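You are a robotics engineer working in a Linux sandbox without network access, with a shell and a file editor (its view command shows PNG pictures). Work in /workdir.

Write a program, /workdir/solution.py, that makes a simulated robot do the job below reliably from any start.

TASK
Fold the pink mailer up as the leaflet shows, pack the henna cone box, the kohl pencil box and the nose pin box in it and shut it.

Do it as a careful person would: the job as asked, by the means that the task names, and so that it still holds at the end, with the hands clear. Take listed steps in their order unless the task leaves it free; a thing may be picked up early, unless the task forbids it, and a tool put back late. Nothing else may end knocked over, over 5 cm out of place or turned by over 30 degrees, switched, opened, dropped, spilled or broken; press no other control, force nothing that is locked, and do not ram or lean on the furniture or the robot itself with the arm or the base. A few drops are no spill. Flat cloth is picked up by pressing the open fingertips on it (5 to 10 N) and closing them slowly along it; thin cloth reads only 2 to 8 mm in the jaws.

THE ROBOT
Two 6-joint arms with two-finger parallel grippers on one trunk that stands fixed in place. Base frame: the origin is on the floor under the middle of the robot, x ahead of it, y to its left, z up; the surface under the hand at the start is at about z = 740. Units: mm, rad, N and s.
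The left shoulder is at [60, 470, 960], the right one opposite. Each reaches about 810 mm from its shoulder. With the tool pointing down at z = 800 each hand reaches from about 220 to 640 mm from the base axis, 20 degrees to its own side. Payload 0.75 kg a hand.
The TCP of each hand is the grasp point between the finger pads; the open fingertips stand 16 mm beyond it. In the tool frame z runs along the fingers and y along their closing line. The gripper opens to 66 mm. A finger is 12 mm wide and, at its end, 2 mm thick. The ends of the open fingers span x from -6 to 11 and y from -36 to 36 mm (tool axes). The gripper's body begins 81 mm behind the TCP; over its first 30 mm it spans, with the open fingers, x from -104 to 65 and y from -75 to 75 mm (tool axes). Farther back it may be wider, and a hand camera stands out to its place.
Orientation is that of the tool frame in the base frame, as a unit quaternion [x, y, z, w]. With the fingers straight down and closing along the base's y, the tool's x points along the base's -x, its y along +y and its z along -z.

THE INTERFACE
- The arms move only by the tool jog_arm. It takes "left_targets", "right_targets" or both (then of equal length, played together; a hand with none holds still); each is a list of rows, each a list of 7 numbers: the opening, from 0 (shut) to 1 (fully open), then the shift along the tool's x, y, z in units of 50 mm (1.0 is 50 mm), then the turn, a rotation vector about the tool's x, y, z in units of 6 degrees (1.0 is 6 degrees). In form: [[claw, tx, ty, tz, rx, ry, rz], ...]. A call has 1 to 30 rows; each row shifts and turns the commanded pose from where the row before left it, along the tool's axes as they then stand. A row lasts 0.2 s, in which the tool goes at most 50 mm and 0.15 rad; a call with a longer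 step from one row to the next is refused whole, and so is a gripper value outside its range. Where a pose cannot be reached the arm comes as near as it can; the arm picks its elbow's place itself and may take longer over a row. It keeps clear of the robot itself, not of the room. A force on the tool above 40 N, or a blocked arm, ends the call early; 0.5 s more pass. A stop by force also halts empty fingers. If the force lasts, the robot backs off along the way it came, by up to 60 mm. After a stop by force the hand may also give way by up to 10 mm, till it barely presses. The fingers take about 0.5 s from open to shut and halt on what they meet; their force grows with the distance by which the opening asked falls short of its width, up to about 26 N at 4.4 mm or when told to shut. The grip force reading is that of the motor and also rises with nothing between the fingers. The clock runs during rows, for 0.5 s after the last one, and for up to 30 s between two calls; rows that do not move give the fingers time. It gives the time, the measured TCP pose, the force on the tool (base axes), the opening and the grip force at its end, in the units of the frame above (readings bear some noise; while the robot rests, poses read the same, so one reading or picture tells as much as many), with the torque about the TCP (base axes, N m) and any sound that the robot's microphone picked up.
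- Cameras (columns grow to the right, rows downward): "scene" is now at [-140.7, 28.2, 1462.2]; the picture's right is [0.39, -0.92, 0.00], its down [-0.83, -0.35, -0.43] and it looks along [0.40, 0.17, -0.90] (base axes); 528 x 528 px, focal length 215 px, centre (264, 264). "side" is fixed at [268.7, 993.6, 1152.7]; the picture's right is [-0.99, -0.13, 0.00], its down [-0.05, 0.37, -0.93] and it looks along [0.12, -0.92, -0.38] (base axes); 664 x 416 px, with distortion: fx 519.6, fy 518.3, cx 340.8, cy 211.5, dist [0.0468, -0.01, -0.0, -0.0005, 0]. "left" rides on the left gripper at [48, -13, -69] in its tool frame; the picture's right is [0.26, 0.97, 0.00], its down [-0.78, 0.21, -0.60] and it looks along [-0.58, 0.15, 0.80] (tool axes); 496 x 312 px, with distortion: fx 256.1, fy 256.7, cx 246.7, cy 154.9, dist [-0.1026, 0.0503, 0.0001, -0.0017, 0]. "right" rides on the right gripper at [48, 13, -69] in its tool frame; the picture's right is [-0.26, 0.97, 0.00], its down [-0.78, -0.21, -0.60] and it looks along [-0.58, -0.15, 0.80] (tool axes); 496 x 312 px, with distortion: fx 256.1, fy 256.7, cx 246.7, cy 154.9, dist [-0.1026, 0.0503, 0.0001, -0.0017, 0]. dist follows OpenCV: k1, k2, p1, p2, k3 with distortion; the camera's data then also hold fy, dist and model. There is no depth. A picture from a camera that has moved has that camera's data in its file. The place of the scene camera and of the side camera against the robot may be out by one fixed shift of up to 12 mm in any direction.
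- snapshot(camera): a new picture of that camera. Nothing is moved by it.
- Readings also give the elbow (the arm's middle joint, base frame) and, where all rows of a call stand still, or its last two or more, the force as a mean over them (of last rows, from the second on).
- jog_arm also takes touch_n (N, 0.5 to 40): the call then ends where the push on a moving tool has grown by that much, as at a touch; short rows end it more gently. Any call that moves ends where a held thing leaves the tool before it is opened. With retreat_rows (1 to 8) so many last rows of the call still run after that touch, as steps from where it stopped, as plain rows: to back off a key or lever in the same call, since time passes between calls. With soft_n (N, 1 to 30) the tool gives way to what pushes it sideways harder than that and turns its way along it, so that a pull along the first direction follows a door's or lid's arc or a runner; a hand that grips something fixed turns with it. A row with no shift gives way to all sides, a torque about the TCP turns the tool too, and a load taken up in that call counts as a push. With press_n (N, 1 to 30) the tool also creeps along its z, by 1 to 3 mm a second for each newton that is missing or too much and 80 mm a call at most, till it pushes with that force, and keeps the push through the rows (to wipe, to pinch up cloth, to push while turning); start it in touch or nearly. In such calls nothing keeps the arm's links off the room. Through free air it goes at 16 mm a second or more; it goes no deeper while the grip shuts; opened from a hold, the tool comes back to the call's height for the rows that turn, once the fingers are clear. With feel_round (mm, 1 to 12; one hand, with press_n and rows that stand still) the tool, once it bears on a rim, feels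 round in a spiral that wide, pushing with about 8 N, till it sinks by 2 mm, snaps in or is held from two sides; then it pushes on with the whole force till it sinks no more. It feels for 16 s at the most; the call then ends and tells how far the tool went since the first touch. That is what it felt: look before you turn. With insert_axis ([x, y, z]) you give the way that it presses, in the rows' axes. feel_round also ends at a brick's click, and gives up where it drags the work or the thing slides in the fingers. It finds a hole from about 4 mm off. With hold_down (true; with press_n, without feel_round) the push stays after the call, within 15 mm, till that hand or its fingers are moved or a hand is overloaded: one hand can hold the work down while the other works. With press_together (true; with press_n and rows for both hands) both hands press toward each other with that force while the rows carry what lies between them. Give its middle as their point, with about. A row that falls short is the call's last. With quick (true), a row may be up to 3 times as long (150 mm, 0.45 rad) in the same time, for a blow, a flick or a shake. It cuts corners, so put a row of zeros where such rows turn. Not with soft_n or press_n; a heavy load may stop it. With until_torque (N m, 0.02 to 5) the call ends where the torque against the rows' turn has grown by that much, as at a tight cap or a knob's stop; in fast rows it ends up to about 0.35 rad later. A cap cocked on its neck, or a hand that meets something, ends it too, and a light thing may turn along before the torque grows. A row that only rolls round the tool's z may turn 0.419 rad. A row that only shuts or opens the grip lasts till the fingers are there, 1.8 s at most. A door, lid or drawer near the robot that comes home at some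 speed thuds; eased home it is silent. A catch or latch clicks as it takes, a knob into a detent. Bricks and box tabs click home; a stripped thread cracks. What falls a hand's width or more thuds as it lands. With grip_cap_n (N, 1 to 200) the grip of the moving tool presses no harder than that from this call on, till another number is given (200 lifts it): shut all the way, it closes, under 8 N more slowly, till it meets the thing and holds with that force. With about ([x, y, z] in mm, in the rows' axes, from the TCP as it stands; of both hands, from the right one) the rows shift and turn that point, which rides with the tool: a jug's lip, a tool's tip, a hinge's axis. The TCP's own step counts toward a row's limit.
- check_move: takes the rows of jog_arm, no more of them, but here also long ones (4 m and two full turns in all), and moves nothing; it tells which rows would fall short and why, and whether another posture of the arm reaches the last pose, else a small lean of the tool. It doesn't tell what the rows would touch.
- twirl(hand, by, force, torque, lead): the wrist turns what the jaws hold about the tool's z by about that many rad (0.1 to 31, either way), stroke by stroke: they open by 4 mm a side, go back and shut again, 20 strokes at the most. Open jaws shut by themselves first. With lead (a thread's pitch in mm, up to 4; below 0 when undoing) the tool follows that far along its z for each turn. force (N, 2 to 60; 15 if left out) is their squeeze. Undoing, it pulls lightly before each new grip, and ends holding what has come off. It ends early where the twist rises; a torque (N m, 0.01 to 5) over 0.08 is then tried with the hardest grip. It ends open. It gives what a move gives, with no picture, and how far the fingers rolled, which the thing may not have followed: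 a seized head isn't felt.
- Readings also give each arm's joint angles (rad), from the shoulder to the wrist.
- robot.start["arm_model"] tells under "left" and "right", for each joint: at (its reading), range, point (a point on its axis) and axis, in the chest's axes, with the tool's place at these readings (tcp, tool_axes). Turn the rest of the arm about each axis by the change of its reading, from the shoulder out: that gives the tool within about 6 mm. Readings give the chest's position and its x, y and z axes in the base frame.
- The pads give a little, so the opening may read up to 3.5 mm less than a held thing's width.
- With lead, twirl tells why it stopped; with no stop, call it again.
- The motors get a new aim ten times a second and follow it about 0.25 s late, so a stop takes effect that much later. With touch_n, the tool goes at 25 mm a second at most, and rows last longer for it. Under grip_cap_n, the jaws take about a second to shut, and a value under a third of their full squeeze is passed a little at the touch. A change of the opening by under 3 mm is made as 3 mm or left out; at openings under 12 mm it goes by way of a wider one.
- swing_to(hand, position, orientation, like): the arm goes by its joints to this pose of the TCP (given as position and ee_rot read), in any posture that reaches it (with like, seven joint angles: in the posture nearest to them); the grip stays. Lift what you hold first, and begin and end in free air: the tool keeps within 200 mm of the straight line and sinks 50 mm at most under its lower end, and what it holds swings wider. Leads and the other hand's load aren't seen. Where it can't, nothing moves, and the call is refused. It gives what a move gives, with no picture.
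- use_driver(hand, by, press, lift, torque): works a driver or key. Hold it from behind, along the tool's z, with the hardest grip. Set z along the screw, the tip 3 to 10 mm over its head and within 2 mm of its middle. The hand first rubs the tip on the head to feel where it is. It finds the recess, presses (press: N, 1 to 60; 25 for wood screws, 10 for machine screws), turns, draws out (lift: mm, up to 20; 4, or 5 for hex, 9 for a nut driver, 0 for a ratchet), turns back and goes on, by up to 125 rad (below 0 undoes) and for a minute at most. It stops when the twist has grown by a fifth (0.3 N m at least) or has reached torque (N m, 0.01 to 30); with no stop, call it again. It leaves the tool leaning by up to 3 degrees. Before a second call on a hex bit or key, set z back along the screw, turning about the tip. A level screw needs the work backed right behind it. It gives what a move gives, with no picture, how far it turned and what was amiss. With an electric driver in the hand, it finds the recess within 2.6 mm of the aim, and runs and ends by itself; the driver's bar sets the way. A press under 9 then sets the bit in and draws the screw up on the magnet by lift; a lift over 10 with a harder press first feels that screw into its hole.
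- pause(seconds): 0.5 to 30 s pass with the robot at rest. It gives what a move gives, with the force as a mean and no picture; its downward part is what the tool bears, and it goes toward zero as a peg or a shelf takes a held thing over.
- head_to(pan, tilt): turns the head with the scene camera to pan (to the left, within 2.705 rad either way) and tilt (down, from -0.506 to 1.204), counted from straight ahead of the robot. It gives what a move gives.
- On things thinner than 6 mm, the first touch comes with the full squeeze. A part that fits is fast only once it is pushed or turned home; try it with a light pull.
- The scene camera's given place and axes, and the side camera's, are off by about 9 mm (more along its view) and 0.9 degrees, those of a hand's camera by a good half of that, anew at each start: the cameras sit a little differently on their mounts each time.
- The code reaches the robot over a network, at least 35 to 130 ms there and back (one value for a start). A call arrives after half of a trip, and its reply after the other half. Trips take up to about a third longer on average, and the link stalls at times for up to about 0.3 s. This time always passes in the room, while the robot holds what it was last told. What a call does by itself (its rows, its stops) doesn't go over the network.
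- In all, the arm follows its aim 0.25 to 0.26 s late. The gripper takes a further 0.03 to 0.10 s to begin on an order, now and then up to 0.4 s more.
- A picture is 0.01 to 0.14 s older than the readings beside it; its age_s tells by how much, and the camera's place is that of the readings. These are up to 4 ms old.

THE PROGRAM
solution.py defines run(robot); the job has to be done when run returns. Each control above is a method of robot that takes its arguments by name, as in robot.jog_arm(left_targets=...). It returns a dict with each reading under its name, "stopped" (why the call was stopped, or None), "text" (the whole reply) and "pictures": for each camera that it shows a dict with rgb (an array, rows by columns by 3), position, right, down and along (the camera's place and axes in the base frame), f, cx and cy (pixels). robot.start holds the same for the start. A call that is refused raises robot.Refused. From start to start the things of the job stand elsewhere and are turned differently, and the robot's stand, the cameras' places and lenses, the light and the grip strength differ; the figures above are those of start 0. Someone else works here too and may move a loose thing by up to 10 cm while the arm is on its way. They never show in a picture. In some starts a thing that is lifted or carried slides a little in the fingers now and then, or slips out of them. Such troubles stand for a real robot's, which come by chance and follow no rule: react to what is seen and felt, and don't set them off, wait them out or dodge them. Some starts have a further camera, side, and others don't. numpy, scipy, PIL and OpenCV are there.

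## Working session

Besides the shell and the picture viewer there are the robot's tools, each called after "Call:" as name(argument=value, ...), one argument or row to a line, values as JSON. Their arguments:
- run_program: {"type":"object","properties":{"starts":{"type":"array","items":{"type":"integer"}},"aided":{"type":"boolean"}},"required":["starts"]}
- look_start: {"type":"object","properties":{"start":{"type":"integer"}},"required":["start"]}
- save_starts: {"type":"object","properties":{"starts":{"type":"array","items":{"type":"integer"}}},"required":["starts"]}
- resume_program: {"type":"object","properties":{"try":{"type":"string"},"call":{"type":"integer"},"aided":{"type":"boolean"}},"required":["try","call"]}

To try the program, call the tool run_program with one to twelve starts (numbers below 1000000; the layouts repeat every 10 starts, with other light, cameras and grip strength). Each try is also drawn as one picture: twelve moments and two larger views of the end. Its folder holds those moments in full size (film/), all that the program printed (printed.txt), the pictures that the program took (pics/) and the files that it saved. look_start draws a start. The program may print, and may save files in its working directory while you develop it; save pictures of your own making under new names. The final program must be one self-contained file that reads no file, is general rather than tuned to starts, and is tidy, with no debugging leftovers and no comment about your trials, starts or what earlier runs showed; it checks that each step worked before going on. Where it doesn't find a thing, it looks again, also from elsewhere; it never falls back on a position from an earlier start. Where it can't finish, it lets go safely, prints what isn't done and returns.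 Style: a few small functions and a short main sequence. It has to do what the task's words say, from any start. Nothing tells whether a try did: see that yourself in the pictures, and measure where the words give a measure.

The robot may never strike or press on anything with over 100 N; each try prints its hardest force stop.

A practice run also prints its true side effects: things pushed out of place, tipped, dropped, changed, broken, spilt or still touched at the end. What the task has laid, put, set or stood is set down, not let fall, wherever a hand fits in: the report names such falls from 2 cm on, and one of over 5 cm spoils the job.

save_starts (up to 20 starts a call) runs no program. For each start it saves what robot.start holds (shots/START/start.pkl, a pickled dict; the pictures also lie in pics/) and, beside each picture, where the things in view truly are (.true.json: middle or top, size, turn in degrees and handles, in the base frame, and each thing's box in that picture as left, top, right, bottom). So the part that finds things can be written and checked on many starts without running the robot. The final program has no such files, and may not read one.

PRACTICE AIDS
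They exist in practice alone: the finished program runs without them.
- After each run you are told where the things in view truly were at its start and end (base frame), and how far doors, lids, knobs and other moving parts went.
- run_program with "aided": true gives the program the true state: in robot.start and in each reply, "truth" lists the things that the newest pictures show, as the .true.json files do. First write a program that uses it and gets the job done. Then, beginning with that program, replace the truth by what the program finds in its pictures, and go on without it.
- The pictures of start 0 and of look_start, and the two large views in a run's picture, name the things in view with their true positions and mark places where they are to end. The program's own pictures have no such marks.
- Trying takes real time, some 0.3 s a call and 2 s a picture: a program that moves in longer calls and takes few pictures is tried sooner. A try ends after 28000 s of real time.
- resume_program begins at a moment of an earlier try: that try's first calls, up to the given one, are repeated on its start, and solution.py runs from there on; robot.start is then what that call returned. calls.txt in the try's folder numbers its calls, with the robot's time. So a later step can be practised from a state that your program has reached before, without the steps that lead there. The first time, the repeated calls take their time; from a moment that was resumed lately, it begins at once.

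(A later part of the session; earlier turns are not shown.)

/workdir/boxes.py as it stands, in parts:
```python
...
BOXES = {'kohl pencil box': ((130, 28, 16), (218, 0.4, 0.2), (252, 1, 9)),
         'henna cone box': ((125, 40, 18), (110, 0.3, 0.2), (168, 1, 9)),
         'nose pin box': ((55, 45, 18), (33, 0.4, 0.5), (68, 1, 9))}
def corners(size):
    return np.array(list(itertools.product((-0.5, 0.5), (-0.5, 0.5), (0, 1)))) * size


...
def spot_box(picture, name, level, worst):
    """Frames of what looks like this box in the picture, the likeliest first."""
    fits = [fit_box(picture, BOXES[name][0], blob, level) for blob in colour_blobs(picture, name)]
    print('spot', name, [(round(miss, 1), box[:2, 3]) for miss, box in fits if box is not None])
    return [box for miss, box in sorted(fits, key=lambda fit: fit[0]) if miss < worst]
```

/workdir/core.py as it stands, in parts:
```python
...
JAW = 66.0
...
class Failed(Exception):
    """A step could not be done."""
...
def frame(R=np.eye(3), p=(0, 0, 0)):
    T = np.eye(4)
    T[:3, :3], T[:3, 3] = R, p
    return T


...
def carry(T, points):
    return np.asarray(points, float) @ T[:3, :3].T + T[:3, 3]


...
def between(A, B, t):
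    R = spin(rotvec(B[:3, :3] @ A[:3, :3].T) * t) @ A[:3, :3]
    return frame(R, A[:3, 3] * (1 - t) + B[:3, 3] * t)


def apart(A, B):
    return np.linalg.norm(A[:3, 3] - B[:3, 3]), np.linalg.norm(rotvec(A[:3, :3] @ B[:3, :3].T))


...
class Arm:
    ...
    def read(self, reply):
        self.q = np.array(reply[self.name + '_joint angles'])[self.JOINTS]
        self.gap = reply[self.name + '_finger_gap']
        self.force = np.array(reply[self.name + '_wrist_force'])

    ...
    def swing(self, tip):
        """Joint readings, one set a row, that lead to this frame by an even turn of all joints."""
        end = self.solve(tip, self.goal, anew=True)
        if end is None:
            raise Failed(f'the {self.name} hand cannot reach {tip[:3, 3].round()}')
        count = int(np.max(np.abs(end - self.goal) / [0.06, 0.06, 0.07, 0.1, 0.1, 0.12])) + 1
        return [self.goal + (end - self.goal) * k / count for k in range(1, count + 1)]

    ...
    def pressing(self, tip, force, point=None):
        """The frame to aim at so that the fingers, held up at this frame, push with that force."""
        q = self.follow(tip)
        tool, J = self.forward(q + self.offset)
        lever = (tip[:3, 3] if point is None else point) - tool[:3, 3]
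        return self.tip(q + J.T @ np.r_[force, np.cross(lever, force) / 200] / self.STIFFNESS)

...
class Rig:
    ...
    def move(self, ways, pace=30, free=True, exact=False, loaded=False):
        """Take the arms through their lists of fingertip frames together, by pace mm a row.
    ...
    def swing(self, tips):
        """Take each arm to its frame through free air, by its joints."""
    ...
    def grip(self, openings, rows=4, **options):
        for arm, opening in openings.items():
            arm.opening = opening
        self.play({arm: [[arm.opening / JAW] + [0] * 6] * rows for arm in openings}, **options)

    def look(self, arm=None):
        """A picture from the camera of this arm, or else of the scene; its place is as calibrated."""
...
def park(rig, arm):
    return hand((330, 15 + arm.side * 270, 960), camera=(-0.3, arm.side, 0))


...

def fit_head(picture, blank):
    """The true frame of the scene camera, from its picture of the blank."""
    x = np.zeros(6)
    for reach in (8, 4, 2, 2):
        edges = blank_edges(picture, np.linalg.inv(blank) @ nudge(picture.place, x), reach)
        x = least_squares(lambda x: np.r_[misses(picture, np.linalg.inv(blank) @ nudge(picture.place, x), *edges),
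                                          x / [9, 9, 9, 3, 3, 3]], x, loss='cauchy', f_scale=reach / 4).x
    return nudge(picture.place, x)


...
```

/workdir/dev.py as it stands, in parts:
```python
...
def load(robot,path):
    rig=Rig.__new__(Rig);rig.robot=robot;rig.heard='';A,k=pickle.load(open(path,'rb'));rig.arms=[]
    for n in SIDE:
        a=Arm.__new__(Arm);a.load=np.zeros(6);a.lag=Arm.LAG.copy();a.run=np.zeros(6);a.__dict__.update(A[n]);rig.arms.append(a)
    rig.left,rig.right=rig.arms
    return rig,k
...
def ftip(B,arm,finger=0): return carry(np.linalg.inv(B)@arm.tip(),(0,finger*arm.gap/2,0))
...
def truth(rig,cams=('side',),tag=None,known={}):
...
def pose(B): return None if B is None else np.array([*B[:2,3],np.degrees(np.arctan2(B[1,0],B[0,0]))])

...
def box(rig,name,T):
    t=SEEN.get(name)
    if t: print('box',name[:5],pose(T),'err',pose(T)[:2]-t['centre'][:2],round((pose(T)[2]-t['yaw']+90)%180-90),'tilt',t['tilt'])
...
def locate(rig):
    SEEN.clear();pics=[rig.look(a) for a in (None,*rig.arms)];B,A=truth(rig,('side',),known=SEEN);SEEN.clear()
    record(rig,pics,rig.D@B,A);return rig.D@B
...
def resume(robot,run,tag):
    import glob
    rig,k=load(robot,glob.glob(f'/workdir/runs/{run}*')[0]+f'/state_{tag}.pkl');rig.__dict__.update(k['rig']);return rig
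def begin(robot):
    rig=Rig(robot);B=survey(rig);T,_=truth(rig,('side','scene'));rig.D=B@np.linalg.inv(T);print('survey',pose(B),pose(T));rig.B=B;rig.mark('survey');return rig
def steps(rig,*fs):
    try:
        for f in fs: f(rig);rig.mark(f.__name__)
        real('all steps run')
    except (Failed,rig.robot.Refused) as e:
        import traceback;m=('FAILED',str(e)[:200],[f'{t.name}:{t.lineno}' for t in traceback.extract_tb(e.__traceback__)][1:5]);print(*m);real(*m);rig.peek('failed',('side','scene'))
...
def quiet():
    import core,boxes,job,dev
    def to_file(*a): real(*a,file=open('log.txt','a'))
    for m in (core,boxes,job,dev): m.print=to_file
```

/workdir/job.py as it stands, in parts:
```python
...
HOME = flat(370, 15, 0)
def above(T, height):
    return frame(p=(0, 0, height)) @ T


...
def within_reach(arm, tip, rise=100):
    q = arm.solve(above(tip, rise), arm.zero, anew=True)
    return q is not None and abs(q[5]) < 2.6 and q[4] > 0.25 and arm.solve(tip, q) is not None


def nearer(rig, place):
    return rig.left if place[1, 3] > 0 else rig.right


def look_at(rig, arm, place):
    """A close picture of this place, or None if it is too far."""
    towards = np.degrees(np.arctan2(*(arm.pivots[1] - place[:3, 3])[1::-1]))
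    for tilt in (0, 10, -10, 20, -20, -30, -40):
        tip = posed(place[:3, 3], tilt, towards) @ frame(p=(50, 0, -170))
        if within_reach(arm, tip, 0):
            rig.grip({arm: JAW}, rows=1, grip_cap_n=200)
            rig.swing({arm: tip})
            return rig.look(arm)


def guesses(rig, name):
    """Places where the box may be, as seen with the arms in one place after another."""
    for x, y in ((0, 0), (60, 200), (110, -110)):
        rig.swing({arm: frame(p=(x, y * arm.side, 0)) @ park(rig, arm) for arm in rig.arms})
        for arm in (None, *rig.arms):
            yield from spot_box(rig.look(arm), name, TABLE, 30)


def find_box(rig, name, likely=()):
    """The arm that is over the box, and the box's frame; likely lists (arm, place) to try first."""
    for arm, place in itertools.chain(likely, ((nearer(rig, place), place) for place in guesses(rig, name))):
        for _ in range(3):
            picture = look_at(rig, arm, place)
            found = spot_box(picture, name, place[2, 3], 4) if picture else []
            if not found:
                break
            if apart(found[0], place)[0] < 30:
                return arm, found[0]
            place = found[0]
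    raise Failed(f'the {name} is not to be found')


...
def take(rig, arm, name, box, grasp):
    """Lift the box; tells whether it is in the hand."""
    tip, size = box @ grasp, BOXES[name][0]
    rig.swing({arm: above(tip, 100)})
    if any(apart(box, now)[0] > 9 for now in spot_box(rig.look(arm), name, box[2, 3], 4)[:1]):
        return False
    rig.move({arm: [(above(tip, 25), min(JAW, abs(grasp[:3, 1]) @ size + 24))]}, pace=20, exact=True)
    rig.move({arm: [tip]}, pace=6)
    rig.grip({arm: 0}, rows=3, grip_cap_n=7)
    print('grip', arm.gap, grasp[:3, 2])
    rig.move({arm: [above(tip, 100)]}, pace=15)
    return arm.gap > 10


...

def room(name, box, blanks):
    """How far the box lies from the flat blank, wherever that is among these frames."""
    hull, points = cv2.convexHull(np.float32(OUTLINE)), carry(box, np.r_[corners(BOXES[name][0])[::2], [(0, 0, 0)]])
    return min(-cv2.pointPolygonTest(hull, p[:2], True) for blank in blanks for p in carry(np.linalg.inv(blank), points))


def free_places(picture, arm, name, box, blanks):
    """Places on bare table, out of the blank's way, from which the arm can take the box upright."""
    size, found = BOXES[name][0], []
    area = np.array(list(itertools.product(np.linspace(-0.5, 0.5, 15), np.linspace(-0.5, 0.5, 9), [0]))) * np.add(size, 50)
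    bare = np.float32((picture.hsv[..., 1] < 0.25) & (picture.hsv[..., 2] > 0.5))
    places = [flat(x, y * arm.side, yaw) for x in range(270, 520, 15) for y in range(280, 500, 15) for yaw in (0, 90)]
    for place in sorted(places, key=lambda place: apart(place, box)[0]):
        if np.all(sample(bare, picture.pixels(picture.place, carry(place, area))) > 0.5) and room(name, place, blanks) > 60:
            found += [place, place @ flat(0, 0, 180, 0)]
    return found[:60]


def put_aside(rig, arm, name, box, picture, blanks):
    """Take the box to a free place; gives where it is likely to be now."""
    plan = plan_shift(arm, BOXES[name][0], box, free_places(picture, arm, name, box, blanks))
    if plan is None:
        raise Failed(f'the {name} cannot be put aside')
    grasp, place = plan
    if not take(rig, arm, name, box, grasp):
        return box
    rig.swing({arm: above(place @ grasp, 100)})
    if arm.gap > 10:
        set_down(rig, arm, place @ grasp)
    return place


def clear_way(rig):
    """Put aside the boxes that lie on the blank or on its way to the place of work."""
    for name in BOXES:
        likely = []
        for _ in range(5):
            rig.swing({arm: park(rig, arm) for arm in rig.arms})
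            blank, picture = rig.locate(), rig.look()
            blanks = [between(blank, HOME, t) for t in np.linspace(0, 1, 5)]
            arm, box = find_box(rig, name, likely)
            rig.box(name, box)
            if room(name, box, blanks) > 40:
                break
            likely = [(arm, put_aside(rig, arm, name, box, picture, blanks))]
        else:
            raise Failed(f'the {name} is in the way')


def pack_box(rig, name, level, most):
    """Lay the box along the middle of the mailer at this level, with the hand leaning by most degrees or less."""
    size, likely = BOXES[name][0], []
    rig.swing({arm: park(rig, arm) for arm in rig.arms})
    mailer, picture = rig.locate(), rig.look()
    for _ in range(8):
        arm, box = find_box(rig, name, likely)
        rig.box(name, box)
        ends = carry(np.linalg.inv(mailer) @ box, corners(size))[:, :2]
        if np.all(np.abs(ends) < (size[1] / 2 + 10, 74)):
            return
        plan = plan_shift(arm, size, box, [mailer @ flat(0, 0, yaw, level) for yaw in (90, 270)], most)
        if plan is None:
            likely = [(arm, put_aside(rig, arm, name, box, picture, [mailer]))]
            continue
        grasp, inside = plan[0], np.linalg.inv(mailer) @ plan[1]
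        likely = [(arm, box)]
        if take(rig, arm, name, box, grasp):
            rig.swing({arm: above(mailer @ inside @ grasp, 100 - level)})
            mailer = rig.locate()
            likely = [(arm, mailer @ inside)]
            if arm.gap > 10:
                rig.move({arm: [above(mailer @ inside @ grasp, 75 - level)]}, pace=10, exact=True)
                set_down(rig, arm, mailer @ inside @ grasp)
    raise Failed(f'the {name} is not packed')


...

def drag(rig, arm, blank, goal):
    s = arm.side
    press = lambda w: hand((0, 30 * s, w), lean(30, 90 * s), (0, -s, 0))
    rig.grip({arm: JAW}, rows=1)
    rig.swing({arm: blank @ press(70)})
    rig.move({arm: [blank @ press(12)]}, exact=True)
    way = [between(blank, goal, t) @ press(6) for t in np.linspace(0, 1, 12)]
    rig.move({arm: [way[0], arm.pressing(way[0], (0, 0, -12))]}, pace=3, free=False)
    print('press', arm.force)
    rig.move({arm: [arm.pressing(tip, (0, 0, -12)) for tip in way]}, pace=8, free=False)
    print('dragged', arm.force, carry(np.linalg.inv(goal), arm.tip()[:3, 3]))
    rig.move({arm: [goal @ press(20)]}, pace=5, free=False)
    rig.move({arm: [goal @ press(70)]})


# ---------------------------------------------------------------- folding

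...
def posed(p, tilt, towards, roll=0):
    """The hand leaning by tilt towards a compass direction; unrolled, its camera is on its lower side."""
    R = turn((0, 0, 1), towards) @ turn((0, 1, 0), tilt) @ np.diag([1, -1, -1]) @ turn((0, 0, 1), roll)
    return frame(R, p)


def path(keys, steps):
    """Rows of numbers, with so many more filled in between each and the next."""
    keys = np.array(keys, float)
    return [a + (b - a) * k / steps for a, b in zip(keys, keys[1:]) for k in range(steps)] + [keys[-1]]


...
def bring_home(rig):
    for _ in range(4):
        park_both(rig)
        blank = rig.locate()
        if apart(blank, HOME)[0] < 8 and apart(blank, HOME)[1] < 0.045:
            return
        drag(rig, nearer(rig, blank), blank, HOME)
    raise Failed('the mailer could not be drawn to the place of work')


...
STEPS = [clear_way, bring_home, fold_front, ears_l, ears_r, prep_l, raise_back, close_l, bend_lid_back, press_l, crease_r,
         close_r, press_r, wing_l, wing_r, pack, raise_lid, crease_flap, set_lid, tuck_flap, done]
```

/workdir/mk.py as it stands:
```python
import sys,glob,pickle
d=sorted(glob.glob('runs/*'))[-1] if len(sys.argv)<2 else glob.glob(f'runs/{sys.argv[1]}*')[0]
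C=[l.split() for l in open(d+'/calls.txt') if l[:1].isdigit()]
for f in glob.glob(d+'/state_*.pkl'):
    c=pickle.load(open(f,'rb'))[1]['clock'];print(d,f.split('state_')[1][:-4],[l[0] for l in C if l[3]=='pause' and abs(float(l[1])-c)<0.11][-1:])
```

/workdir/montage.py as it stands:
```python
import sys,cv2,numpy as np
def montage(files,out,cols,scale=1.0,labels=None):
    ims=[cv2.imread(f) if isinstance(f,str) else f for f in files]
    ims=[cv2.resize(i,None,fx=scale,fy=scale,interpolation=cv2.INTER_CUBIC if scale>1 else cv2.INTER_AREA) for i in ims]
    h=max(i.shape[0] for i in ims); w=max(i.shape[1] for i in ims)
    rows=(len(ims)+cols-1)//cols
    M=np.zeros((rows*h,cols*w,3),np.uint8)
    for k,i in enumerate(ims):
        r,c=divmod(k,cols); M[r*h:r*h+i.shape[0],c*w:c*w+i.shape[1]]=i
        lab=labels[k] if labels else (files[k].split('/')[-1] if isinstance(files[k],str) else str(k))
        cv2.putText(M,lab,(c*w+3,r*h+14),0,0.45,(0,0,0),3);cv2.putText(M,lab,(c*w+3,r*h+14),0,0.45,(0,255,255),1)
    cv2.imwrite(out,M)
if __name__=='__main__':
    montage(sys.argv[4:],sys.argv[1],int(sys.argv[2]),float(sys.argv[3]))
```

```bash
cd /workdir; cut -c1-170 runs/066_start12/log.txt; cut -c1-170 runs/066_start13/log.txt; cat > vw.py <<'E'
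import sys,glob,pickle,cv2,numpy as np
from montage import montage
ims=[];lab=[]
for a in sys.argv[2:]:
    r,k=a.split(':');v=pickle.load(open(glob.glob(f'runs/{r}*/view{int(k):03d}.pkl')[0],'rb'))
    for i,p in enumerate(v['pics']):
        im=cv2.imdecode(p['data']['rgb'],1)[:,:,::-1]
        ims.append(cv2.resize(im[160:368,99:429],(496,312),interpolation=cv2.INTER_CUBIC) if i==0 else im);lab.append(a+' '+v['tag'] if i==0 else '')
montage(ims,'v/a.png',3,float(sys.argv[1]),lab)
E
python vw.py 0.9 066_start12:1 066_start13:7
```

```text
survey [345.6  42.7 -30.7] [352.8  42.9 -30.6]
[1] == survey [352.8  42.9 -30.6]  F [ 3 -4  0] [ 3  3 -1] gap 66 66
spot kohl pencil box [(np.float64(3.1), array([ 439.8, -186.5]))]
spot kohl pencil box [(np.float64(1.1), array([ 435.3, -181.5]))]
box kohl  [ 435.3 -181.5   22.8] err [-6.7 -0.5] 0 tilt 3
spot kohl pencil box [(np.float64(1.6), array([ 434.7, -183. ]))]
grip 27.4 [ 0.  0. -1.]
spot kohl pencil box [(np.float64(2.8), array([ 315.3, -354.8]))]
box kohl  [ 315.3 -354.8   90.2] err [-7.7  0.2] 0 tilt 0
spot henna cone box [(np.float64(21.9), array([ 860.1, -169.5]))]
spot henna cone box []
spot henna cone box []
spot henna cone box [(np.float64(21.4), array([ 858.9, -169.6])), (np.float64(5.7), array([608. , 471.3]))]
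spot henna cone box [(np.float64(2.8), array([602.9, 464.6]))]
box henna [ 602.9  464.6 -178.9] err [-5.1 -3.4] 1 tilt 0
spot nose pin box [(np.float64(15.2), array([ 725.8, -658.9])), (np.float64(4.4), array([ 607.9, -110.7])), (np.float64(3.4), array([ 538.3, -758.5])), (np.float64(7.3), 
spot nose pin box [(np.float64(5.1), array([ 540.1, -755.2])), (np.float64(4.4), array([  373.7, -1041.8])), (np.float64(5.2), array([ 881. , -940.1]))]
spot nose pin box [(np.float64(1.2), array([ 605.4, -110. ]))]
box nose  [ 605.4 -110.   120.6] err [-5.6 -1. ] 0 tilt 4
spot nose pin box [(np.float64(0.8), array([ 604.4, -109.4]))]
grip 54.4 [-0.  -0.4 -0.9]
spot nose pin box [(np.float64(1.6), array([ 451.6, -440.4])), (np.float64(4.9), array([ 428.9, -577.4])), (np.float64(4.0), array([ 532.9, -759.8])), (np.float64(4.4), a
box nose  [ 451.6 -440.4   -0.7] err [-9.4 -1.4] -2 tilt 0
[2] == clear_way [351.9  40.3 -30.7]  F [ 3 -2  1] [0 1 1] gap 66 66
press [ 2.5 -2.2 13. ]
dragged [1.3 1.4 6.4] [ 0.4 32.7  6.7]
press [ 1.5 -3.  13. ]
dragged [ 3.8 -0.9  5.7] [-0.4 32.2  6.4]
press [ 7.3 -6.3 14.8]
dragged [ 2.7 -1.6  6. ] [ 0.  32.7  5.6]
press [ 6.  -3.6 16. ]
dragged [ 3.6 -1.4  6.6] [-1.4 31.6  5.7]
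FAILED the mailer could not be drawn to the place of work ['bring_home:647']
[3] failed [359.1  21.  -20. ]  F [-1  1 -2] [ 2  0 -2] gap 66 66
survey [ 347.1 -124.6   17.8] [ 339.9 -123.9   17.3]
[1] == survey [ 339.9 -123.9   17.3]  F [ 3 -1  1] [4 2 1] gap 66 66
spot kohl pencil box [(np.float64(13.4), array([ 597.7, -348.9]))]
spot kohl pencil box [(np.float64(2.0), array([ 610.9, -348.9]))]
box kohl  [ 610.9 -348.9  -87.1] err [8.9 1.1] 1 tilt 0
spot henna cone box [(np.float64(7.5), array([598.8, 353.9]))]
spot henna cone box [(np.float64(3.8), array([597. , 345.5]))]
box henna [597.  345.5 104.4] err [ 5.  -1.5] 1 tilt 0
spot nose pin box [(np.float64(10.2), array([ 912.7, -417. ])), (np.float64(14.7), array([ 763.2, -609.3])), (np.float64(15.2), array([ 743.3, -821.3])), (np.float64(11.5
spot nose pin box [(np.float64(2.5), array([ 510. , -293.2])), (np.float64(9.1), array([ 917., -393.]))]
box nose  [ 510.  -293.2    3.3] err [7.  2.8] 3 tilt 0
spot nose pin box [(np.float64(2.8), array([ 511.7, -293.9])), (np.float64(6.9), array([ 768.9, -697.9])), (np.float64(3.7), array([ 900.2, -397.3]))]
grip 44.5 [ 0.  0. -1.]
spot nose pin box [(np.float64(2.4), array([ 332.7, -442.6])), (np.float64(15.5), array([ 384.4, -698.8])), (np.float64(3.7), array([ 843.3, -588.3]))]
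box nose  [ 332.7 -442.6    2. ] err [8.7 2.4] 4 tilt 0
[2] == clear_way [ 339.9 -124.    17.3]  F [ 3 -2  0] [4 0 1] gap 66 66
press [ 5.3  2.9 17.8]
dragged [-2.4 -8.  15.1] [  3.4 -34.1   4.4]
press [ 2.6 -2.8 15.9]
dragged [-6.2  0.5 14.1] [-5.9 25.2  7.2]
press [ 2.  -3.1 16.3]
dragged [-6.9  1.1 13.4] [-3.5 27.7  6.7]
press [ 2.4 -4.  16.2]
dragged [-5.8  5.4 17.9] [-0.1 29.4  6.8]
FAILED the mailer could not be drawn to the place of work ['bring_home:647']
[3] failed [363.4  16.1   2.6]  F [ 0  1 -2] [3 2 0] gap 66 66
```

View /workdir/v/a.png

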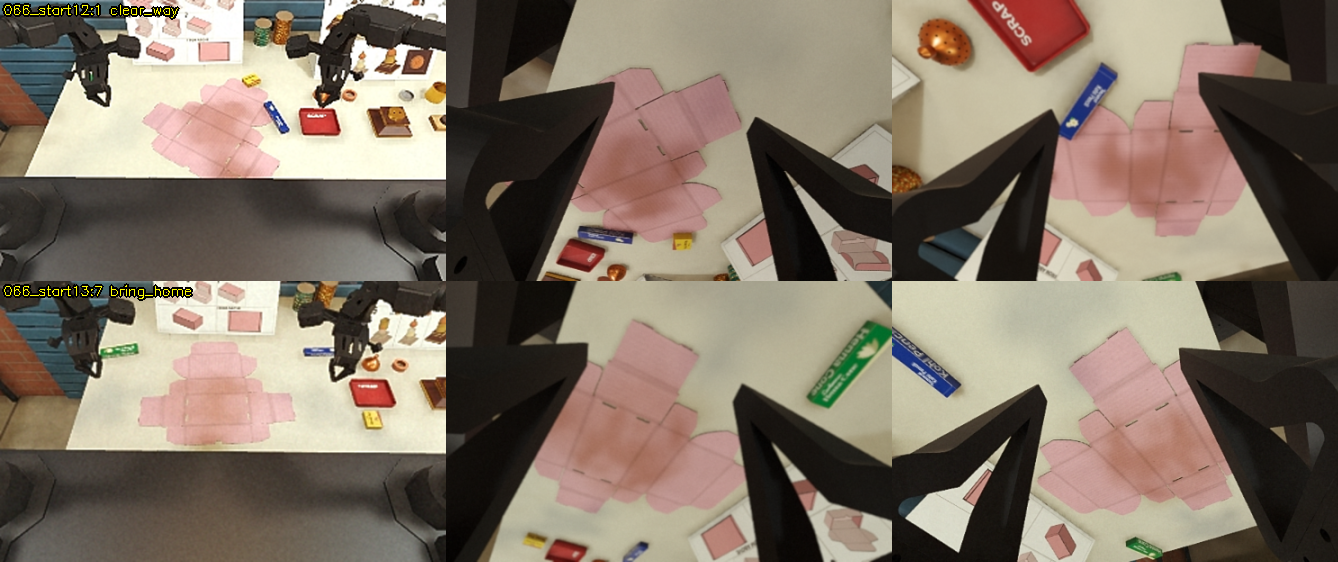

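```bash
cd /workdir && python - <<'E'
from dev import *
import glob
for r in ('066_start12','066_start13'):
    print([pose(v['B']) for v in (pickle.load(open(f,'rb')) for f in sorted(glob.glob(f'runs/{r}/view*.pkl'))) if 'home' in v['tag']])
E
```

```text
[array([344.5,  40.2, -30.9]), array([351.3,  28. , -25.7]), array([352.2,  24.2, -23.3]), array([352.2,  22. , -21.9])]
[array([ 347.1, -124.6,   17.8]), array([365.1,   7.4,   3.9]), array([368.6,  11.6,   3.5]), array([368.9,  14.6,   3.3])]
```

```bash
cd /workdir && python mk.py 066_start12; cat > solution.py <<'E'
import sys; sys.path.insert(0,'/workdir')
from dev import *
from job import *
def drag2(rig,tips,gap,goal,force):
    blank=rig.D@truth(rig)[0]
    goal=goal(blank)
    rig.grip({a:gap for a in tips},rows=1)
    rig.swing({a:above(blank@t,50) for a,t in tips.items()})
    rig.move({a:[above(blank@t,9)] for a,t in tips.items()},exact=True)
    way={a:[a.pressing(above(between(blank,goal,k)@t,3),(0,0,-force)) for k in np.linspace(0,1,12)] for a,t in tips.items()}
    rig.move({a:w[:1] for a,w in way.items()},pace=3,free=False);f=[a.force for a in tips]
    rig.move(way,pace=6,free=False)
    now=rig.D@truth(rig)[0]
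    print('want',pose(goal)-pose(blank),'got',pose(now)-pose(blank),'F',*f,*[a.force for a in tips],'slip',*[ftip(now,a)-t[:3,3] for a,t in tips.items()])
    rig.move({a:[above(goal@t,15)] for a,t in tips.items()},pace=5,free=False)
    rig.move({a:[above(goal@t,50)] for a,t in tips.items()})
def run(robot):
    rig=resume(robot,'066_start12','clear_way');L,R=rig.arms
    for k,(t,g) in enumerate(((posed((30,30,3),0,90),66),(posed((30,30,3),0,90),0),(posed((30,30,3),15,90),66),(posed((30,30,3),30,90),66),(posed((30,30,3),-10,140),66))):
        drag2(rig,{L:t},g,lambda b:frame(p=(0,40*(-1)**k,0))@b,12)
    drag2(rig,{L:posed((0,140,3),0,90),R:posed((0,-140,3),0,-90)},66,lambda b:HOME,12)
E
```

```text
runs/066_start12 survey ['34']
runs/066_start12 clear_way ['123']
```

Call:
resume_program(
  try="066_start12",
  call=123,
  aided=true,
)

```text
start 12: the program ran to its end; ended at 255 s after 66 calls; force stops 0; side effects: none; picture: runs/067_start12/film.png
truly, at the start (base frame, mm): pink mailer middle [353.0, 43.0, 741.0], turned -121.0 degrees; henna cone box middle [608.0, 468.0, 749.0], turned -180.0 degrees; pink mailer inside top [356.0, 41.0, 743.0], turned -121.0 degrees; kohl pencil box middle [442.0, -181.0, 751.0], turned 23.0 degrees; nose pin box middle [610.0, -107.0, 751.0], turned -59.0 degrees; pink mailer left inner wall middle [454.0, 214.0, 741.0], turned to 0.0 degrees (shut 90.0, open 0.0); pink mailer left wall top middle [437.0, 185.0, 741.0], turned to 0.0 degrees (shut 90.0, open 0.0); pink mailer right back ear middle [366.0, -105.0, 741.0], turned to -0.0 degrees (shut 90.0, open 0.0); pink mailer right outer wall middle [287.0, -69.0, 741.0], turned to -0.0 degrees (shut 90.0, open 0.0); pink mailer right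 wall top middle [269.0, -99.0, 741.0], turned to -0.0 degrees (shut 90.0, open 0.0); pink mailer left outer wall middle [419.0, 155.0, 741.0], turned to -0.0 degrees (shut 90.0, open 0.0); pink mailer right inner wall middle [251.0, -129.0, 741.0], turned to -0.0 degrees (shut 90.0, open 0.0); pink mailer right lid wing middle [447.0, -141.0, 741.0], turned to -0.0 degrees (shut 90.0, open 0.0); pink mailer left front ear middle [339.0, 190.0, 741.0], turned to -0.0 degrees (shut 90.0, open 0.0); pink mailer back wall middle [429.0, -2.0, 741.0], turned to -0.0 degrees (shut 90.0, open 0.0); pink mailer right front ear middle [217.0, -16.0, 741.0], turned to -0.0 degrees (shut 90.0, open 0.0)
truly, at the end (base frame, mm): pink mailer middle [376.0, 22.0, 742.0], turned -93.0 degrees; henna cone box middle [608.0, 468.0, 749.0], turned -180.0 degrees; pink mailer inside top [380.0, 22.0, 743.0], turned -93.0 degrees; kohl pencil box middle [323.0, -355.0, 748.0], turned 90.0 degrees; nose pin box middle [461.0, -439.0, 749.0], turned -179.0 degrees; pink mailer left outer wall middle [382.0, 152.0, 742.0], turned to 0.0 degrees (shut 90.0, open 0.0); pink mailer right outer wall middle [369.0, -108.0, 742.0], turned to 0.0 degrees (shut 90.0, open 0.0); pink mailer right wall top middle [368.0, -143.0, 742.0], turned to 0.2 degrees (shut 90.0, open 0.0); pink mailer left wall top middle [384.0, 187.0, 742.0], turned to 0.3 degrees (shut 90.0, open 0.0); pink mailer right inner wall middle [366.0, -177.0, 742.0], turned to 0.0 degrees (shut 90.0, open 0.0); pink mailer left inner wall middle [386.0, 221.0, 742.0], turned to -0.0 degrees (shut 90.0, open 0.0); pink mailer right back ear middle [456.0, -102.0, 742.0], turned to 0.0 degrees (shut 90.0, open 0.0); pink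 mailer left front ear middle [295.0, 146.0, 742.0], turned to 0.0 degrees (shut 90.0, open 0.0); pink mailer left back ear middle [468.0, 138.0, 742.0], turned to 0.0 degrees (shut 90.0, open 0.0); pink mailer right front ear middle [283.0, -93.0, 742.0], turned to 0.0 degrees (shut 90.0, open 0.0); pink mailer front wall middle [288.0, 26.0, 742.0], turned to 0.0 degrees (shut 90.0, open 0.0)
truly, parts that move: pink mailer left inner wall turns from 90 (shut) to 0 (open) degrees: 0 at the start, 0 to 0 on the way, -0 at the end; pink mailer left wall top turns from 90 (shut) to 0 (open) degrees: 0 at the start, 0 to 0.3 on the way, 0.3 at the end; pink mailer right back ear turns from 90 (shut) to 0 (open) degrees: -0 at the start, -0 to -0 on the way, 0 at the end; pink mailer right outer wall turns from 90 (shut) to 0 (open) degrees: -0 at the start, -0 to 0.2 on the way, 0 at the end; pink mailer right wall top turns from 90 (shut) to 0 (open) degrees: -0 at the start, -0 to 0.2 on the way, 0.2 at the end; pink mailer left outer wall turns from 90 (shut) to 0 (open) degrees: -0 at the start, -0 to -0 on the way, 0 at the end; pink mailer right inner wall turns from 90 (shut) to 0 (open) degrees: -0 at the start, -0 to -0 on the way, 0 at the end; pink mailer right lid wing turns from 90 (shut) to 0 (open) degrees: -0 at the start, -0 to -0 on the way, -0 at the end
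want [ 0. 40.  0.] got [ 1.3 33.3  0.1] F [-2.3  3.9 19.7] [ 2.9 -6.2  3.6] slip [-7.3  3.6  0.5]
want [  0. -40.   0.] got [  6.1 -36.    0.9] F [ 0.4  1.6 18.4] [-3.   9.6 12.2] slip [-3.2  0.9 -0.1]
want [ 0. 40.  0.] got [ 0.8 31.1  0.5] F [-1.6  3.2 16.2] [ 4.4 -5.9  2.9] slip [-7.5  3.8  1.6]
want [  0. -40.   0.] got [  7.6 -35.4   0.5] F [ 0.2  1.1 15.9] [-4.6  9.1 16. ] slip [-2.8  1.1  2.7]
want [ 0. 40.  0.] got [ 0.7 28.7  0.3] F [-4.3  6.5 16.7] [ 5.1 -8.6  3.3] slip [-7.   6.9  1.5]
want [ 12.1 -44.5  28.1] got [ 10.6 -36.4  24.4] F [-3.1  3.8 19.7] [ 0.1 -3.5 14.6] [ 5.1 -2.3  2.4] [-7.  -0.4 14. ] slip [-6.2 -3.5  1. ] [ 4.6 -5.   0.4]
```

```bash
cd /workdir && python - <<'E'
s=open('job.py').read()
a=s.index('def drag(');b=s.index('# ---------------------------------------------------------------- folding')
s=s[:a]+'''def drag(rig, blank):
    """Slide the flat blank to the place of work under the fingertips of both hands."""
    spots = {}
    for arm in rig.arms:
        tips = [posed((0, 135 * arm.side, 6), tilt, 100 * arm.side) for tilt in (15, 30, 42)]
        spots[arm] = next((tip for tip in tips if within_reach(arm, blank @ tip, 60)), tips[-1])
    rig.grip({arm: JAW for arm in spots}, rows=1)
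    rig.swing({arm: above(blank @ tip, 60) for arm, tip in spots.items()})
    if apart(blank, rig.locate())[0] > 15:
        return
    rig.move({arm: [above(blank @ tip, 6)] for arm, tip in spots.items()}, exact=True)
    aims = {arm: arm.pressing(blank @ tip, (0, 0, -10)) for arm, tip in spots.items()}
    rig.move({arm: [aim] for arm, aim in aims.items()}, pace=3, free=False)
    rig.move({arm: [arm.pressing(between(blank, HOME, t) @ tip, (0, 0, -10)) for t in np.linspace(0, 1, 10)]
              for arm, tip in spots.items()}, pace=8, free=False)
    for _ in range(2):
        lack = {arm: (HOME @ tip - arm.tip())[:3, 3] * (1, 1, 0) for arm, tip in spots.items()}
        print('drag', *lack.values(), *[arm.force for arm in spots])
        rig.move({arm: [frame(p=lack[arm]) @ arm.tip(arm.goal)] for arm in spots}, pace=4, free=False)
    rig.move({arm: [above(HOME @ tip, 12)] for arm, tip in spots.items()}, pace=5, free=False)
    rig.move({arm: [above(HOME @ tip, 60)] for arm, tip in spots.items()})


'''+s[b:]
s=s.replace("drag(rig, nearer(rig, blank), blank, HOME)","drag(rig, blank)")
s=s.replace('''    for x, y in ((0, 0), (60, 200), (110, -110)):''','''    for x, y in ((0, 0), (-30, 220), (110, -110)):''')
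s=s.replace('''            rig.swing({arm: tip})
            return rig.look(arm)''','''            rig.swing({each: tip if each is arm else park(rig, each) for each in rig.arms})
            return rig.look(arm)''')
open('job.py','w').write(s)
s=open('boxes.py').read()
s=s.replace("[(round(miss, 1), box[:2, 3]) for miss, box in fits if box is not None]","*[f'{miss:.1f}@{box[:2, 3]}' for miss, box in fits if miss < worst + 4]")
open('boxes.py','w').write(s)
open('solution.py','w').write('''import sys; sys.path.insert(0,'/workdir')
from dev import *
from job import *
def run(robot):
    quiet();rig=begin(robot);steps(rig,*STEPS)
''')
E
```

```text
(no output)
```

Call:
run_program(
  starts=[20,21],
  aided=true,
)

```text
start 20: the program ran to its end; ended at 107 s after 82 calls; force stops 0; side effects: none; picture: runs/068_start20/film.png
truly, at the start (base frame, mm): pink mailer middle [354.0, 168.0, 741.0], turned -71.0 degrees; henna cone box middle [319.0, 473.0, 749.0], turned 151.0 degrees; pink mailer inside top [357.0, 169.0, 743.0], turned -71.0 degrees; kohl pencil box middle [429.0, -138.0, 748.0], turned -61.0 degrees; nose pin box middle [543.0, -104.0, 749.0], turned -55.0 degrees; pink mailer right front ear middle [310.0, 27.0, 741.0], turned to -0.0 degrees (shut 90.0, open 0.0); pink mailer right wall top middle [406.0, 12.0, 741.0], turned to 0.0 degrees (shut 90.0, open 0.0); pink mailer right outer wall middle [395.0, 45.0, 741.0], turned to -0.0 degrees (shut 90.0, open 0.0); pink mailer right inner wall middle [417.0, -21.0, 741.0], turned to 0.0 degrees (shut 90.0, open 0.0); pink mailer front wall middle [270.0, 140.0, 741.0], turned to 0.0 degrees (shut 90.0, open 0.0); pink mailer right back ear middle [474.0, 82.0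, 741.0], turned to 0.0 degrees (shut 90.0, open 0.0); pink mailer left outer wall middle [312.0, 291.0, 741.0], turned to -0.0 degrees (shut 90.0, open 0.0); pink mailer back wall middle [437.0, 196.0, 741.0], turned to -0.0 degrees (shut 90.0, open 0.0); pink mailer left wall top middle [301.0, 324.0, 741.0], turned to 0.0 degrees (shut 90.0, open 0.0); pink mailer left back ear middle [397.0, 309.0, 741.0], turned to 0.0 degrees (shut 90.0, open 0.0); pink mailer left front ear middle [233.0, 254.0, 741.0], turned to -0.0 degrees (shut 90.0, open 0.0)
truly, at the end (base frame, mm): pink mailer middle [354.0, 168.0, 741.0], turned -71.0 degrees; henna cone box middle [319.0, 473.0, 749.0], turned 151.0 degrees; pink mailer inside top [357.0, 169.0, 743.0], turned -71.0 degrees; kohl pencil box middle [273.0, -341.0, 748.0], turned -89.0 degrees; nose pin box middle [543.0, -104.0, 749.0], turned -55.0 degrees; pink mailer left inner wall middle [290.0, 357.0, 741.0], turned to 0.0 degrees (shut 90.0, open 0.0); pink mailer left wall top middle [301.0, 324.0, 741.0], turned to 0.0 degrees (shut 90.0, open 0.0); scrap tray middle [373.0, -320.0, 751.0], turned -90.0 degrees; pink mailer left outer wall middle [312.0, 291.0, 741.0], turned to -0.0 degrees (shut 90.0, open 0.0); pink mailer left back ear middle [397.0, 309.0, 741.0], turned to 0.0 degrees (shut 90.0, open 0.0); pink mailer left front ear middle [233.0, 254.0, 741.0], turned to -0.0 degrees (shut 90.0, open 0.0); pierced copper dome middle [493.0, -350.0, 769.0], turned 90.0 degrees; pink mailer left lid wing middle [484.0, 328.0, 741.0], turned to 0.0 degrees (shut 90.0, open 0.0); pink mailer right inner wall middle [417.0, -21.0, 741.0], turned to 0.0 degrees (shut 90.0, open 0.0); clay guard ring middle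 [493.0, -450.0, 749.0], turned 90.0 degrees; pink mailer right wall top middle [406.0, 12.0, 741.0], turned to 0.0 degrees (shut 90.0, open 0.0)
truly, parts that move: pink mailer right front ear turns from 90 (shut) to 0 (open) degrees: -0 at the start, -0 to -0 on the way, -0 at the end; pink mailer right wall top turns from 90 (shut) to 0 (open) degrees: 0 at the start, 0 to 0 on the way, 0 at the end; pink mailer right outer wall turns from 90 (shut) to 0 (open) degrees: -0 at the start, -0 to -0 on the way, -0 at the end; pink mailer right inner wall turns from 90 (shut) to 0 (open) degrees: 0 at the start, 0 to 0 on the way, 0 at the end; pink mailer front wall turns from 90 (shut) to 0 (open) degrees: 0 at the start, 0 to 0 on the way, 0 at the end; pink mailer right back ear turns from 90 (shut) to 0 (open) degrees: 0 at the start, 0 to 0 on the way, 0 at the end; pink mailer left outer wall turns from 90 (shut) to 0 (open) degrees: -0 at the start, -0 to -0 on the way, -0 at the end; pink mailer back wall turns from 90 (shut) to 0 (open) degrees: -0 at the start, -0 to -0 on the way, -0 at the end
FAILED the henna cone box cannot be put aside ['clear_way:139', 'put_aside:117']

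start 21: the program ran to its end; ended at 158 s after 128 calls; force stops 0; side effects: none; picture: runs/068_start21/film.png
truly, at the start (base frame, mm): pink mailer middle [310.0, 72.0, 741.0], turned -54.0 degrees; henna cone box middle [597.0, 389.0, 749.0], turned 56.0 degrees; pink mailer inside top [313.0, 75.0, 743.0], turned -54.0 degrees; kohl pencil box middle [447.0, -253.0, 748.0], turned 32.0 degrees; nose pin box middle [592.0, -83.0, 749.0], turned -147.0 degrees; pink mailer left back ear middle [309.0, 220.0, 741.0], turned to 0.0 degrees (shut 90.0, open 0.0); pink mailer left lid wing middle [385.0, 265.0, 741.0], turned to 0.0 degrees (shut 90.0, open 0.0); pink mailer back wall middle [381.0, 125.0, 741.0], turned to -0.0 degrees (shut 90.0, open 0.0); pink mailer lid middle [450.0, 176.0, 741.0], turned to -0.0 degrees (shut 90.0, open 0.0); pink mailer left outer wall middle [233.0, 177.0, 741.0], turned to -0.0 degrees (shut 90.0, open 0.0); pink mailer left wall top middle [212.0, 205.0, 741.0], turned to 0.0 degrees (shut 90.0, open 0.0); pink mailer right front ear middle [310.0, -76.0, 741.0], turned to -0.0 degrees (shut 90.0, open 0.0); pink mailer left inner wall middle [192.0, 233.0, 741.0], turned to 0.0 degrees (shut 90.0, open 0.0); pink mailer right wall top middle [407.0, -61.0, 741.0], turned to 0.0 degrees (shut 90.0, open 0.0); pink mailer right outer wall middle [386.0, -32.0, 741.0], turned to -0.0 degrees (shut 90.0, open 0.0); pink mailer right inner wall middle [427.0, -88.0, 741.0], turned to 0.0 degrees (shut 90.0, open 0.0)
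truly, at the end (base frame, mm): pink mailer middle [310.0, 72.0, 741.0], turned -54.0 degrees; henna cone box middle [597.0, 389.0, 749.0], turned 56.0 degrees; pink mailer inside top [313.0, 75.0, 743.0], turned -54.0 degrees; kohl pencil box middle [524.0, -280.0, 748.0], turned 31.0 degrees; nose pin box middle [408.0, -309.0, 749.0], turned -179.0 degrees; pink mailer right outer wall middle [386.0, -32.0, 741.0], turned to -0.0 degrees (shut 90.0, open 0.0); pink mailer right wall top middle [407.0, -61.0, 741.0], turned to 0.0 degrees (shut 90.0, open 0.0); pink mailer left outer wall middle [233.0, 177.0, 741.0], turned to -0.0 degrees (shut 90.0, open 0.0); pink mailer right inner wall middle [427.0, -88.0, 741.0], turned to 0.0 degrees (shut 90.0, open 0.0); pink mailer left wall top middle [212.0, 205.0, 741.0], turned to 0.0 degrees (shut 90.0, open 0.0); pink mailer right front ear middle [310.0, -76.0, 741.0], turned to -0.0 degrees (shut 90.0, open 0.0); pink mailer left inner wall middle [192.0, 233.0, 741.0], turned to 0.0 degrees (shut 90.0, open 0.0); pink mailer right back ear middle [450.0, 27.0, 741.0], turned to 0.0 degrees (shut 90.0, open 0.0); pink mailer left back ear middle [309.0, 220.0, 741.0], turned to 0.0 degrees (shut 90.0, open 0.0); pink mailer left front ear middle [169.0, 118.0, 741.0], turned to -0.0 degrees (shut 90.0, open 0.0); pink mailer front wall middle [239.0, 21.0, 741.0], turned to 0.0 degrees (shut 90.0, open 0.0)
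truly, parts that move: pink mailer left back ear turns from 90 (shut) to 0 (open) degrees: 0 at the start, 0 to 0 on the way, 0 at the end; pink mailer left lid wing turns from 90 (shut) to 0 (open) degrees: 0 at the start, 0 to 0 on the way, 0 at the end; pink mailer back wall turns from 90 (shut) to 0 (open) degrees: -0 at the start, -0 to -0 on the way, -0 at the end; pink mailer lid turns from 90 (shut) to 0 (open) degrees: -0 at the start, -0 to -0 on the way, -0 at the end; pink mailer left outer wall turns from 90 (shut) to 0 (open) degrees: -0 at the start, -0 to -0 on the way, -0 at the end; pink mailer left wall top turns from 90 (shut) to 0 (open) degrees: 0 at the start, 0 to 0 on the way, 0 at the end; pink mailer right front ear turns from 90 (shut) to 0 (open) degrees: -0 at the start, -0 to -0 on the way, -0 at the end; pink mailer left inner wall turns from 90 (shut) to 0 (open) degrees: 0 at the start, 0 to 0 on the way, 0 at the end
FAILED a move was cut short: out of reach ['bring_home:654', 'drag:189', 'move:279', 'play:239']
```

```bash
cd /workdir; cut -c1-170 runs/068_start20/log.txt; cut -c1-400 runs/068_start21/log.txt; python vw.py 0.9 068_start20:3 068_start21:7
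```

```text
survey [354.1 166.   18.3] [353.6 167.9  18.7]
[1] == survey [353.6 167.9  18.7]  F [ 1  0 -3] [2 3 0] gap 66 66
spot kohl pencil box 6.2@[ 430.6 -142.2]
spot kohl pencil box 1.4@[ 428.6 -138. ]
box kohl  [ 428.6 -138.   117.3] err [-0.4  0. ] -2 tilt 0
spot kohl pencil box 0.8@[ 427.1 -141.9]
grip 27.3 [ 0.  0. -1.]
spot kohl pencil box 2.3@[ 270.8 -342.3]
box kohl  [ 270.8 -342.3   91.4] err [-2.2 -1.3] 0 tilt 0
spot henna cone box 8.1@[323.1 472. ]
spot henna cone box 3.8@[320.3 469.4]
box henna [320.3 469.4 -29.3] err [ 1.3 -3.6] 0 tilt 0
FAILED the henna cone box cannot be put aside ['clear_way:139', 'put_aside:117']
[2] failed [353.9 168.   18.8]  F [ 4 -1  1] [-2 -3 -2] gap 66 66
survey [309.5  71.3  36.1] [309.4  72.5  36.2]
[1] == survey [309.4  72.5  36.2]  F [ 0  0 -3] [4 3 0] gap 66 66
spot kohl pencil box 5.5@[ 450.3 -259.4]
spot kohl pencil box 1.0@[ 447.6 -253.9]
box kohl  [ 447.6 -253.9   31.7] err [ 0.6 -0.9] 0 tilt 0
spot kohl pencil box 0.9@[ 444.4 -254.2]
grip 0.0 [ 0.  0. -1.]
spot kohl pencil box 1.8@[ 526.6 -280.9]
spot kohl pencil box 1.2@[ 523.9 -280.5]
box kohl  [ 523.9 -280.5   31.5] err [-0.1 -0.5] 1 tilt 0
spot henna cone box 17.0@[591.7 375. ]
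spot henna cone box 3.0@[597.6 386.1]
box henna [597.6 386.1  57.2] err [ 0.6 -2.9] 1 tilt 0
spot nose pin box 14.6@[ 696.1 -556.2] 14.9@[ 678.5 -771.6] 8.9@[585.1 -84.8] 11.3@[ 506.3 -877.6] 12.1@[ 406.8 -701.8] 14.5@[ 371.  -601.3]
spot nose pin box 1.3@[592.7 -84.5]
box nose  [592.7 -84.5  31.1] err [ 0.7 -1.5] -2 tilt 0
spot nose pin box 1.6@[591.8 -88.8]
grip 44.4 [ 0.4  0.  -0.9]
spot nose pin box 1.6@[ 407.1 -310.1] 5.1@[ 742.3 -568.2]
box nose  [ 407.1 -310.1  179.8] err [-0.9 -1.1] -1 tilt 0
[2] == clear_way [309.4  72.5  36.2]  F [ 4 -2  0] [ 0 -1  2] gap 66 66
["left hand out of reach, approached as far as the arm can: row 1 (row 1: the arm would meet the robot's body; short by 27.0 mm and 0.0 rad)"]
["left hand out of reach, approached as far as the arm can: row 1 (row 1: the arm would meet the robot's body; short by 27.0 mm and 0.0 rad)"]
FAILED a move was cut short: out of reach ['bring_home:654', 'drag:189', 'move:279', 'play:239']
[3] failed [309.6  72.4  36.3]  F [ 1 -2  3] [1 0 2] gap 66 66
```

View /workdir/v/a.png

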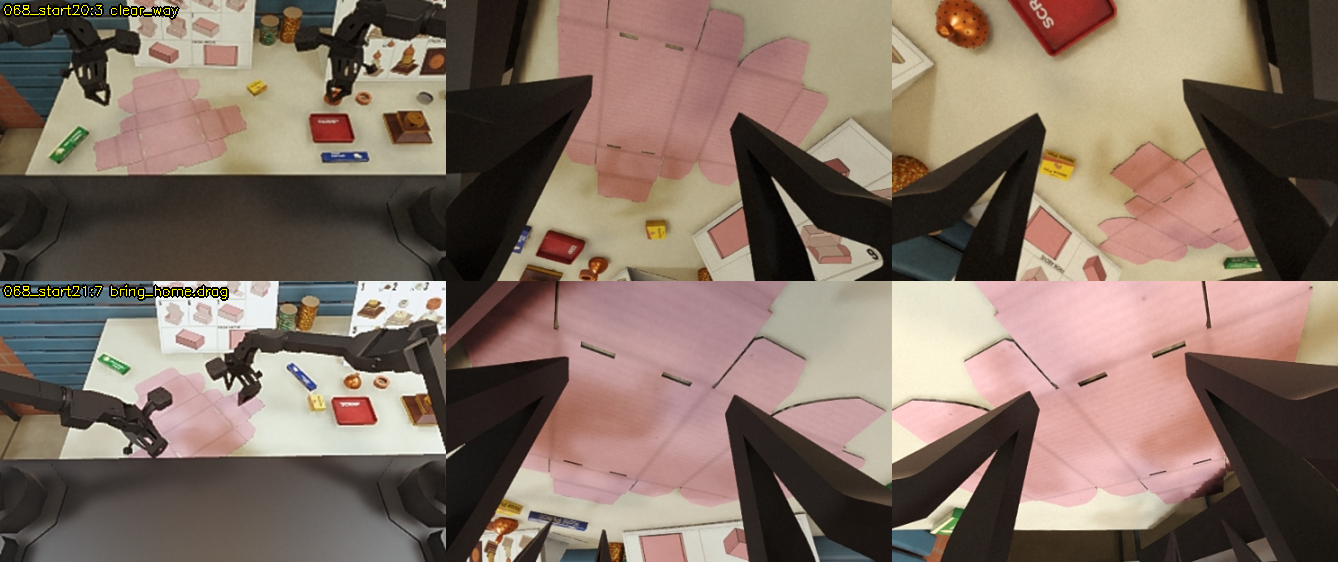

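```bash
cd /workdir && python - <<'E'
s=open('job.py').read()
a=s.index('def room(');b=s.index('def free_places')
s=s[:a]+'''def room(name, box, blank):
    """How far the box is from being in the way of the blank and of the hands that fold it."""
    hull, points = cv2.convexHull(np.float32(OUTLINE)), carry(box, np.r_[corners(BOXES[name][0])[::2], [(0, 0, 0)]])
    gaps = [-cv2.pointPolygonTest(hull, p[:2], True) - 25 * t for t in np.linspace(0, 1, 5)
            for p in carry(np.linalg.inv(between(blank, HOME, t)), points)]
    return min(*gaps, abs(box[1, 3] - HOME[1, 3]) - 240)


'''+s[b:]
s=s.replace("name, box, blanks):","name, box, blank):").replace("picture, blanks)","picture, blank)").replace("name, box, blanks))","name, box, blank))").replace("picture, [mailer])","picture, HOME)")
s=s.replace("room(name, place, blanks) > 60","room(name, place, blank) > 30").replace("room(name, box, blanks) > 40","room(name, box, blank) > 12")
s=s.replace("            blanks = [between(blank, HOME, t) for t in np.linspace(0, 1, 5)]\n","")
s=s.replace("for x in range(270, 520, 15) for y in range(280, 500, 15)","for x in range(270, 560, 15) for y in range(265, 540, 15)")
s=s.replace('''        tips = [posed((0, 135 * arm.side, 6), tilt, 100 * arm.side) for tilt in (15, 30, 42)]
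        spots[arm] = next((tip for tip in tips if within_reach(arm, blank @ tip, 60)), tips[-1])
''','''        tips = [posed((u, 122 * arm.side, 6), tilt, 100 * arm.side) for tilt in (15, 30, 42) for u in (30, 83, -30, 185)]
        tips = [tip for tip in tips if (blank @ tip)[0, 3] > 295 and within_reach(arm, blank @ tip, 60)]
        if not tips:
            raise Failed('the mailer is out of reach')
        spots[arm] = tips[0]
''')
s=s.replace('''    if apart(blank, rig.locate())[0] > 15:
        return
    rig.move({arm: [above(blank @ tip, 6)] for arm, tip in spots.items()}, exact=True)
''','''    rig.move({arm: [above(blank @ tip, 6)] for arm, tip in spots.items()}, exact=True)
    if apart(blank, rig.locate())[0] > 15:
        return rig.move({arm: [above(blank @ tip, 60)] for arm, tip in spots.items()})
''')
s=s.replace('''    if any(apart(box, now)[0] > 9 for now in spot_box(rig.look(arm), name, box[2, 3], 4)[:1]):
        return False
    rig.move({arm: [(above(tip, 25), min(JAW, abs(grasp[:3, 1]) @ size + 24))]}, pace=20, exact=True)
''','''    rig.move({arm: [above(tip, 28)]}, pace=20, exact=True)
    if not any(apart(box, now)[0] < 9 for now in spot_box(rig.look(arm), name, box[2, 3], 5)):
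        rig.move({arm: [above(tip, 100)]})
        return False
    rig.grip({arm: min(JAW, abs(grasp[:3, 1]) @ size + 24)}, rows=2)
''')
s=s.replace("found = spot_box(picture, name, place[2, 3], 4)","found = spot_box(picture, name, place[2, 3], 5.5)")
open('job.py','w').write(s)
E
ls runs/068_start20/pics | tr '\n' ' ' | sed 's/[0-9]*_[a-z]*.json//g'; grep snapshot runs/068_start20/calls.txt | tail -8 | cut -c1-80
```

```text
 000_left.png  000_right.png  000_scene.png  000_side.png  005_scene.png  006_left.png  008_left.png  011_left.png  013_left.png  016_left.png  018_left.png  021_right.png  023_right.png  026_right.png  029_right.png  032_right.png  034_right.png  037_scene.png  038_side.png  040_scene.png  041_side.png  042_scene.png  045_scene.png  046_left.png  047_right.png  048_side.png  049_scene.png  051_scene.png  054_right.png  057_right.png  076_scene.png  077_left.png  078_right.png  079_side.png  080_scene.png  083_right.png  086_scene.png  087_left.png  088_right.png  089_side.png  090_scene.png  092_scene.png  095_left.png  096_side.png  097_scene.png 72 101.7 s snapshot
73 101.7 s snapshot
74 101.8 s snapshot
75 101.8 s snapshot
77 102.7 s snapshot
80 106.3 s snapshot
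81 106.6 s snapshot
82 106.7 s snapshot
```

```bash
cd /workdir && sed -i 's/name, box\[2, 3\], 5))/name, box[2, 3], 5.5))/' job.py
```

```text
(no output)
```

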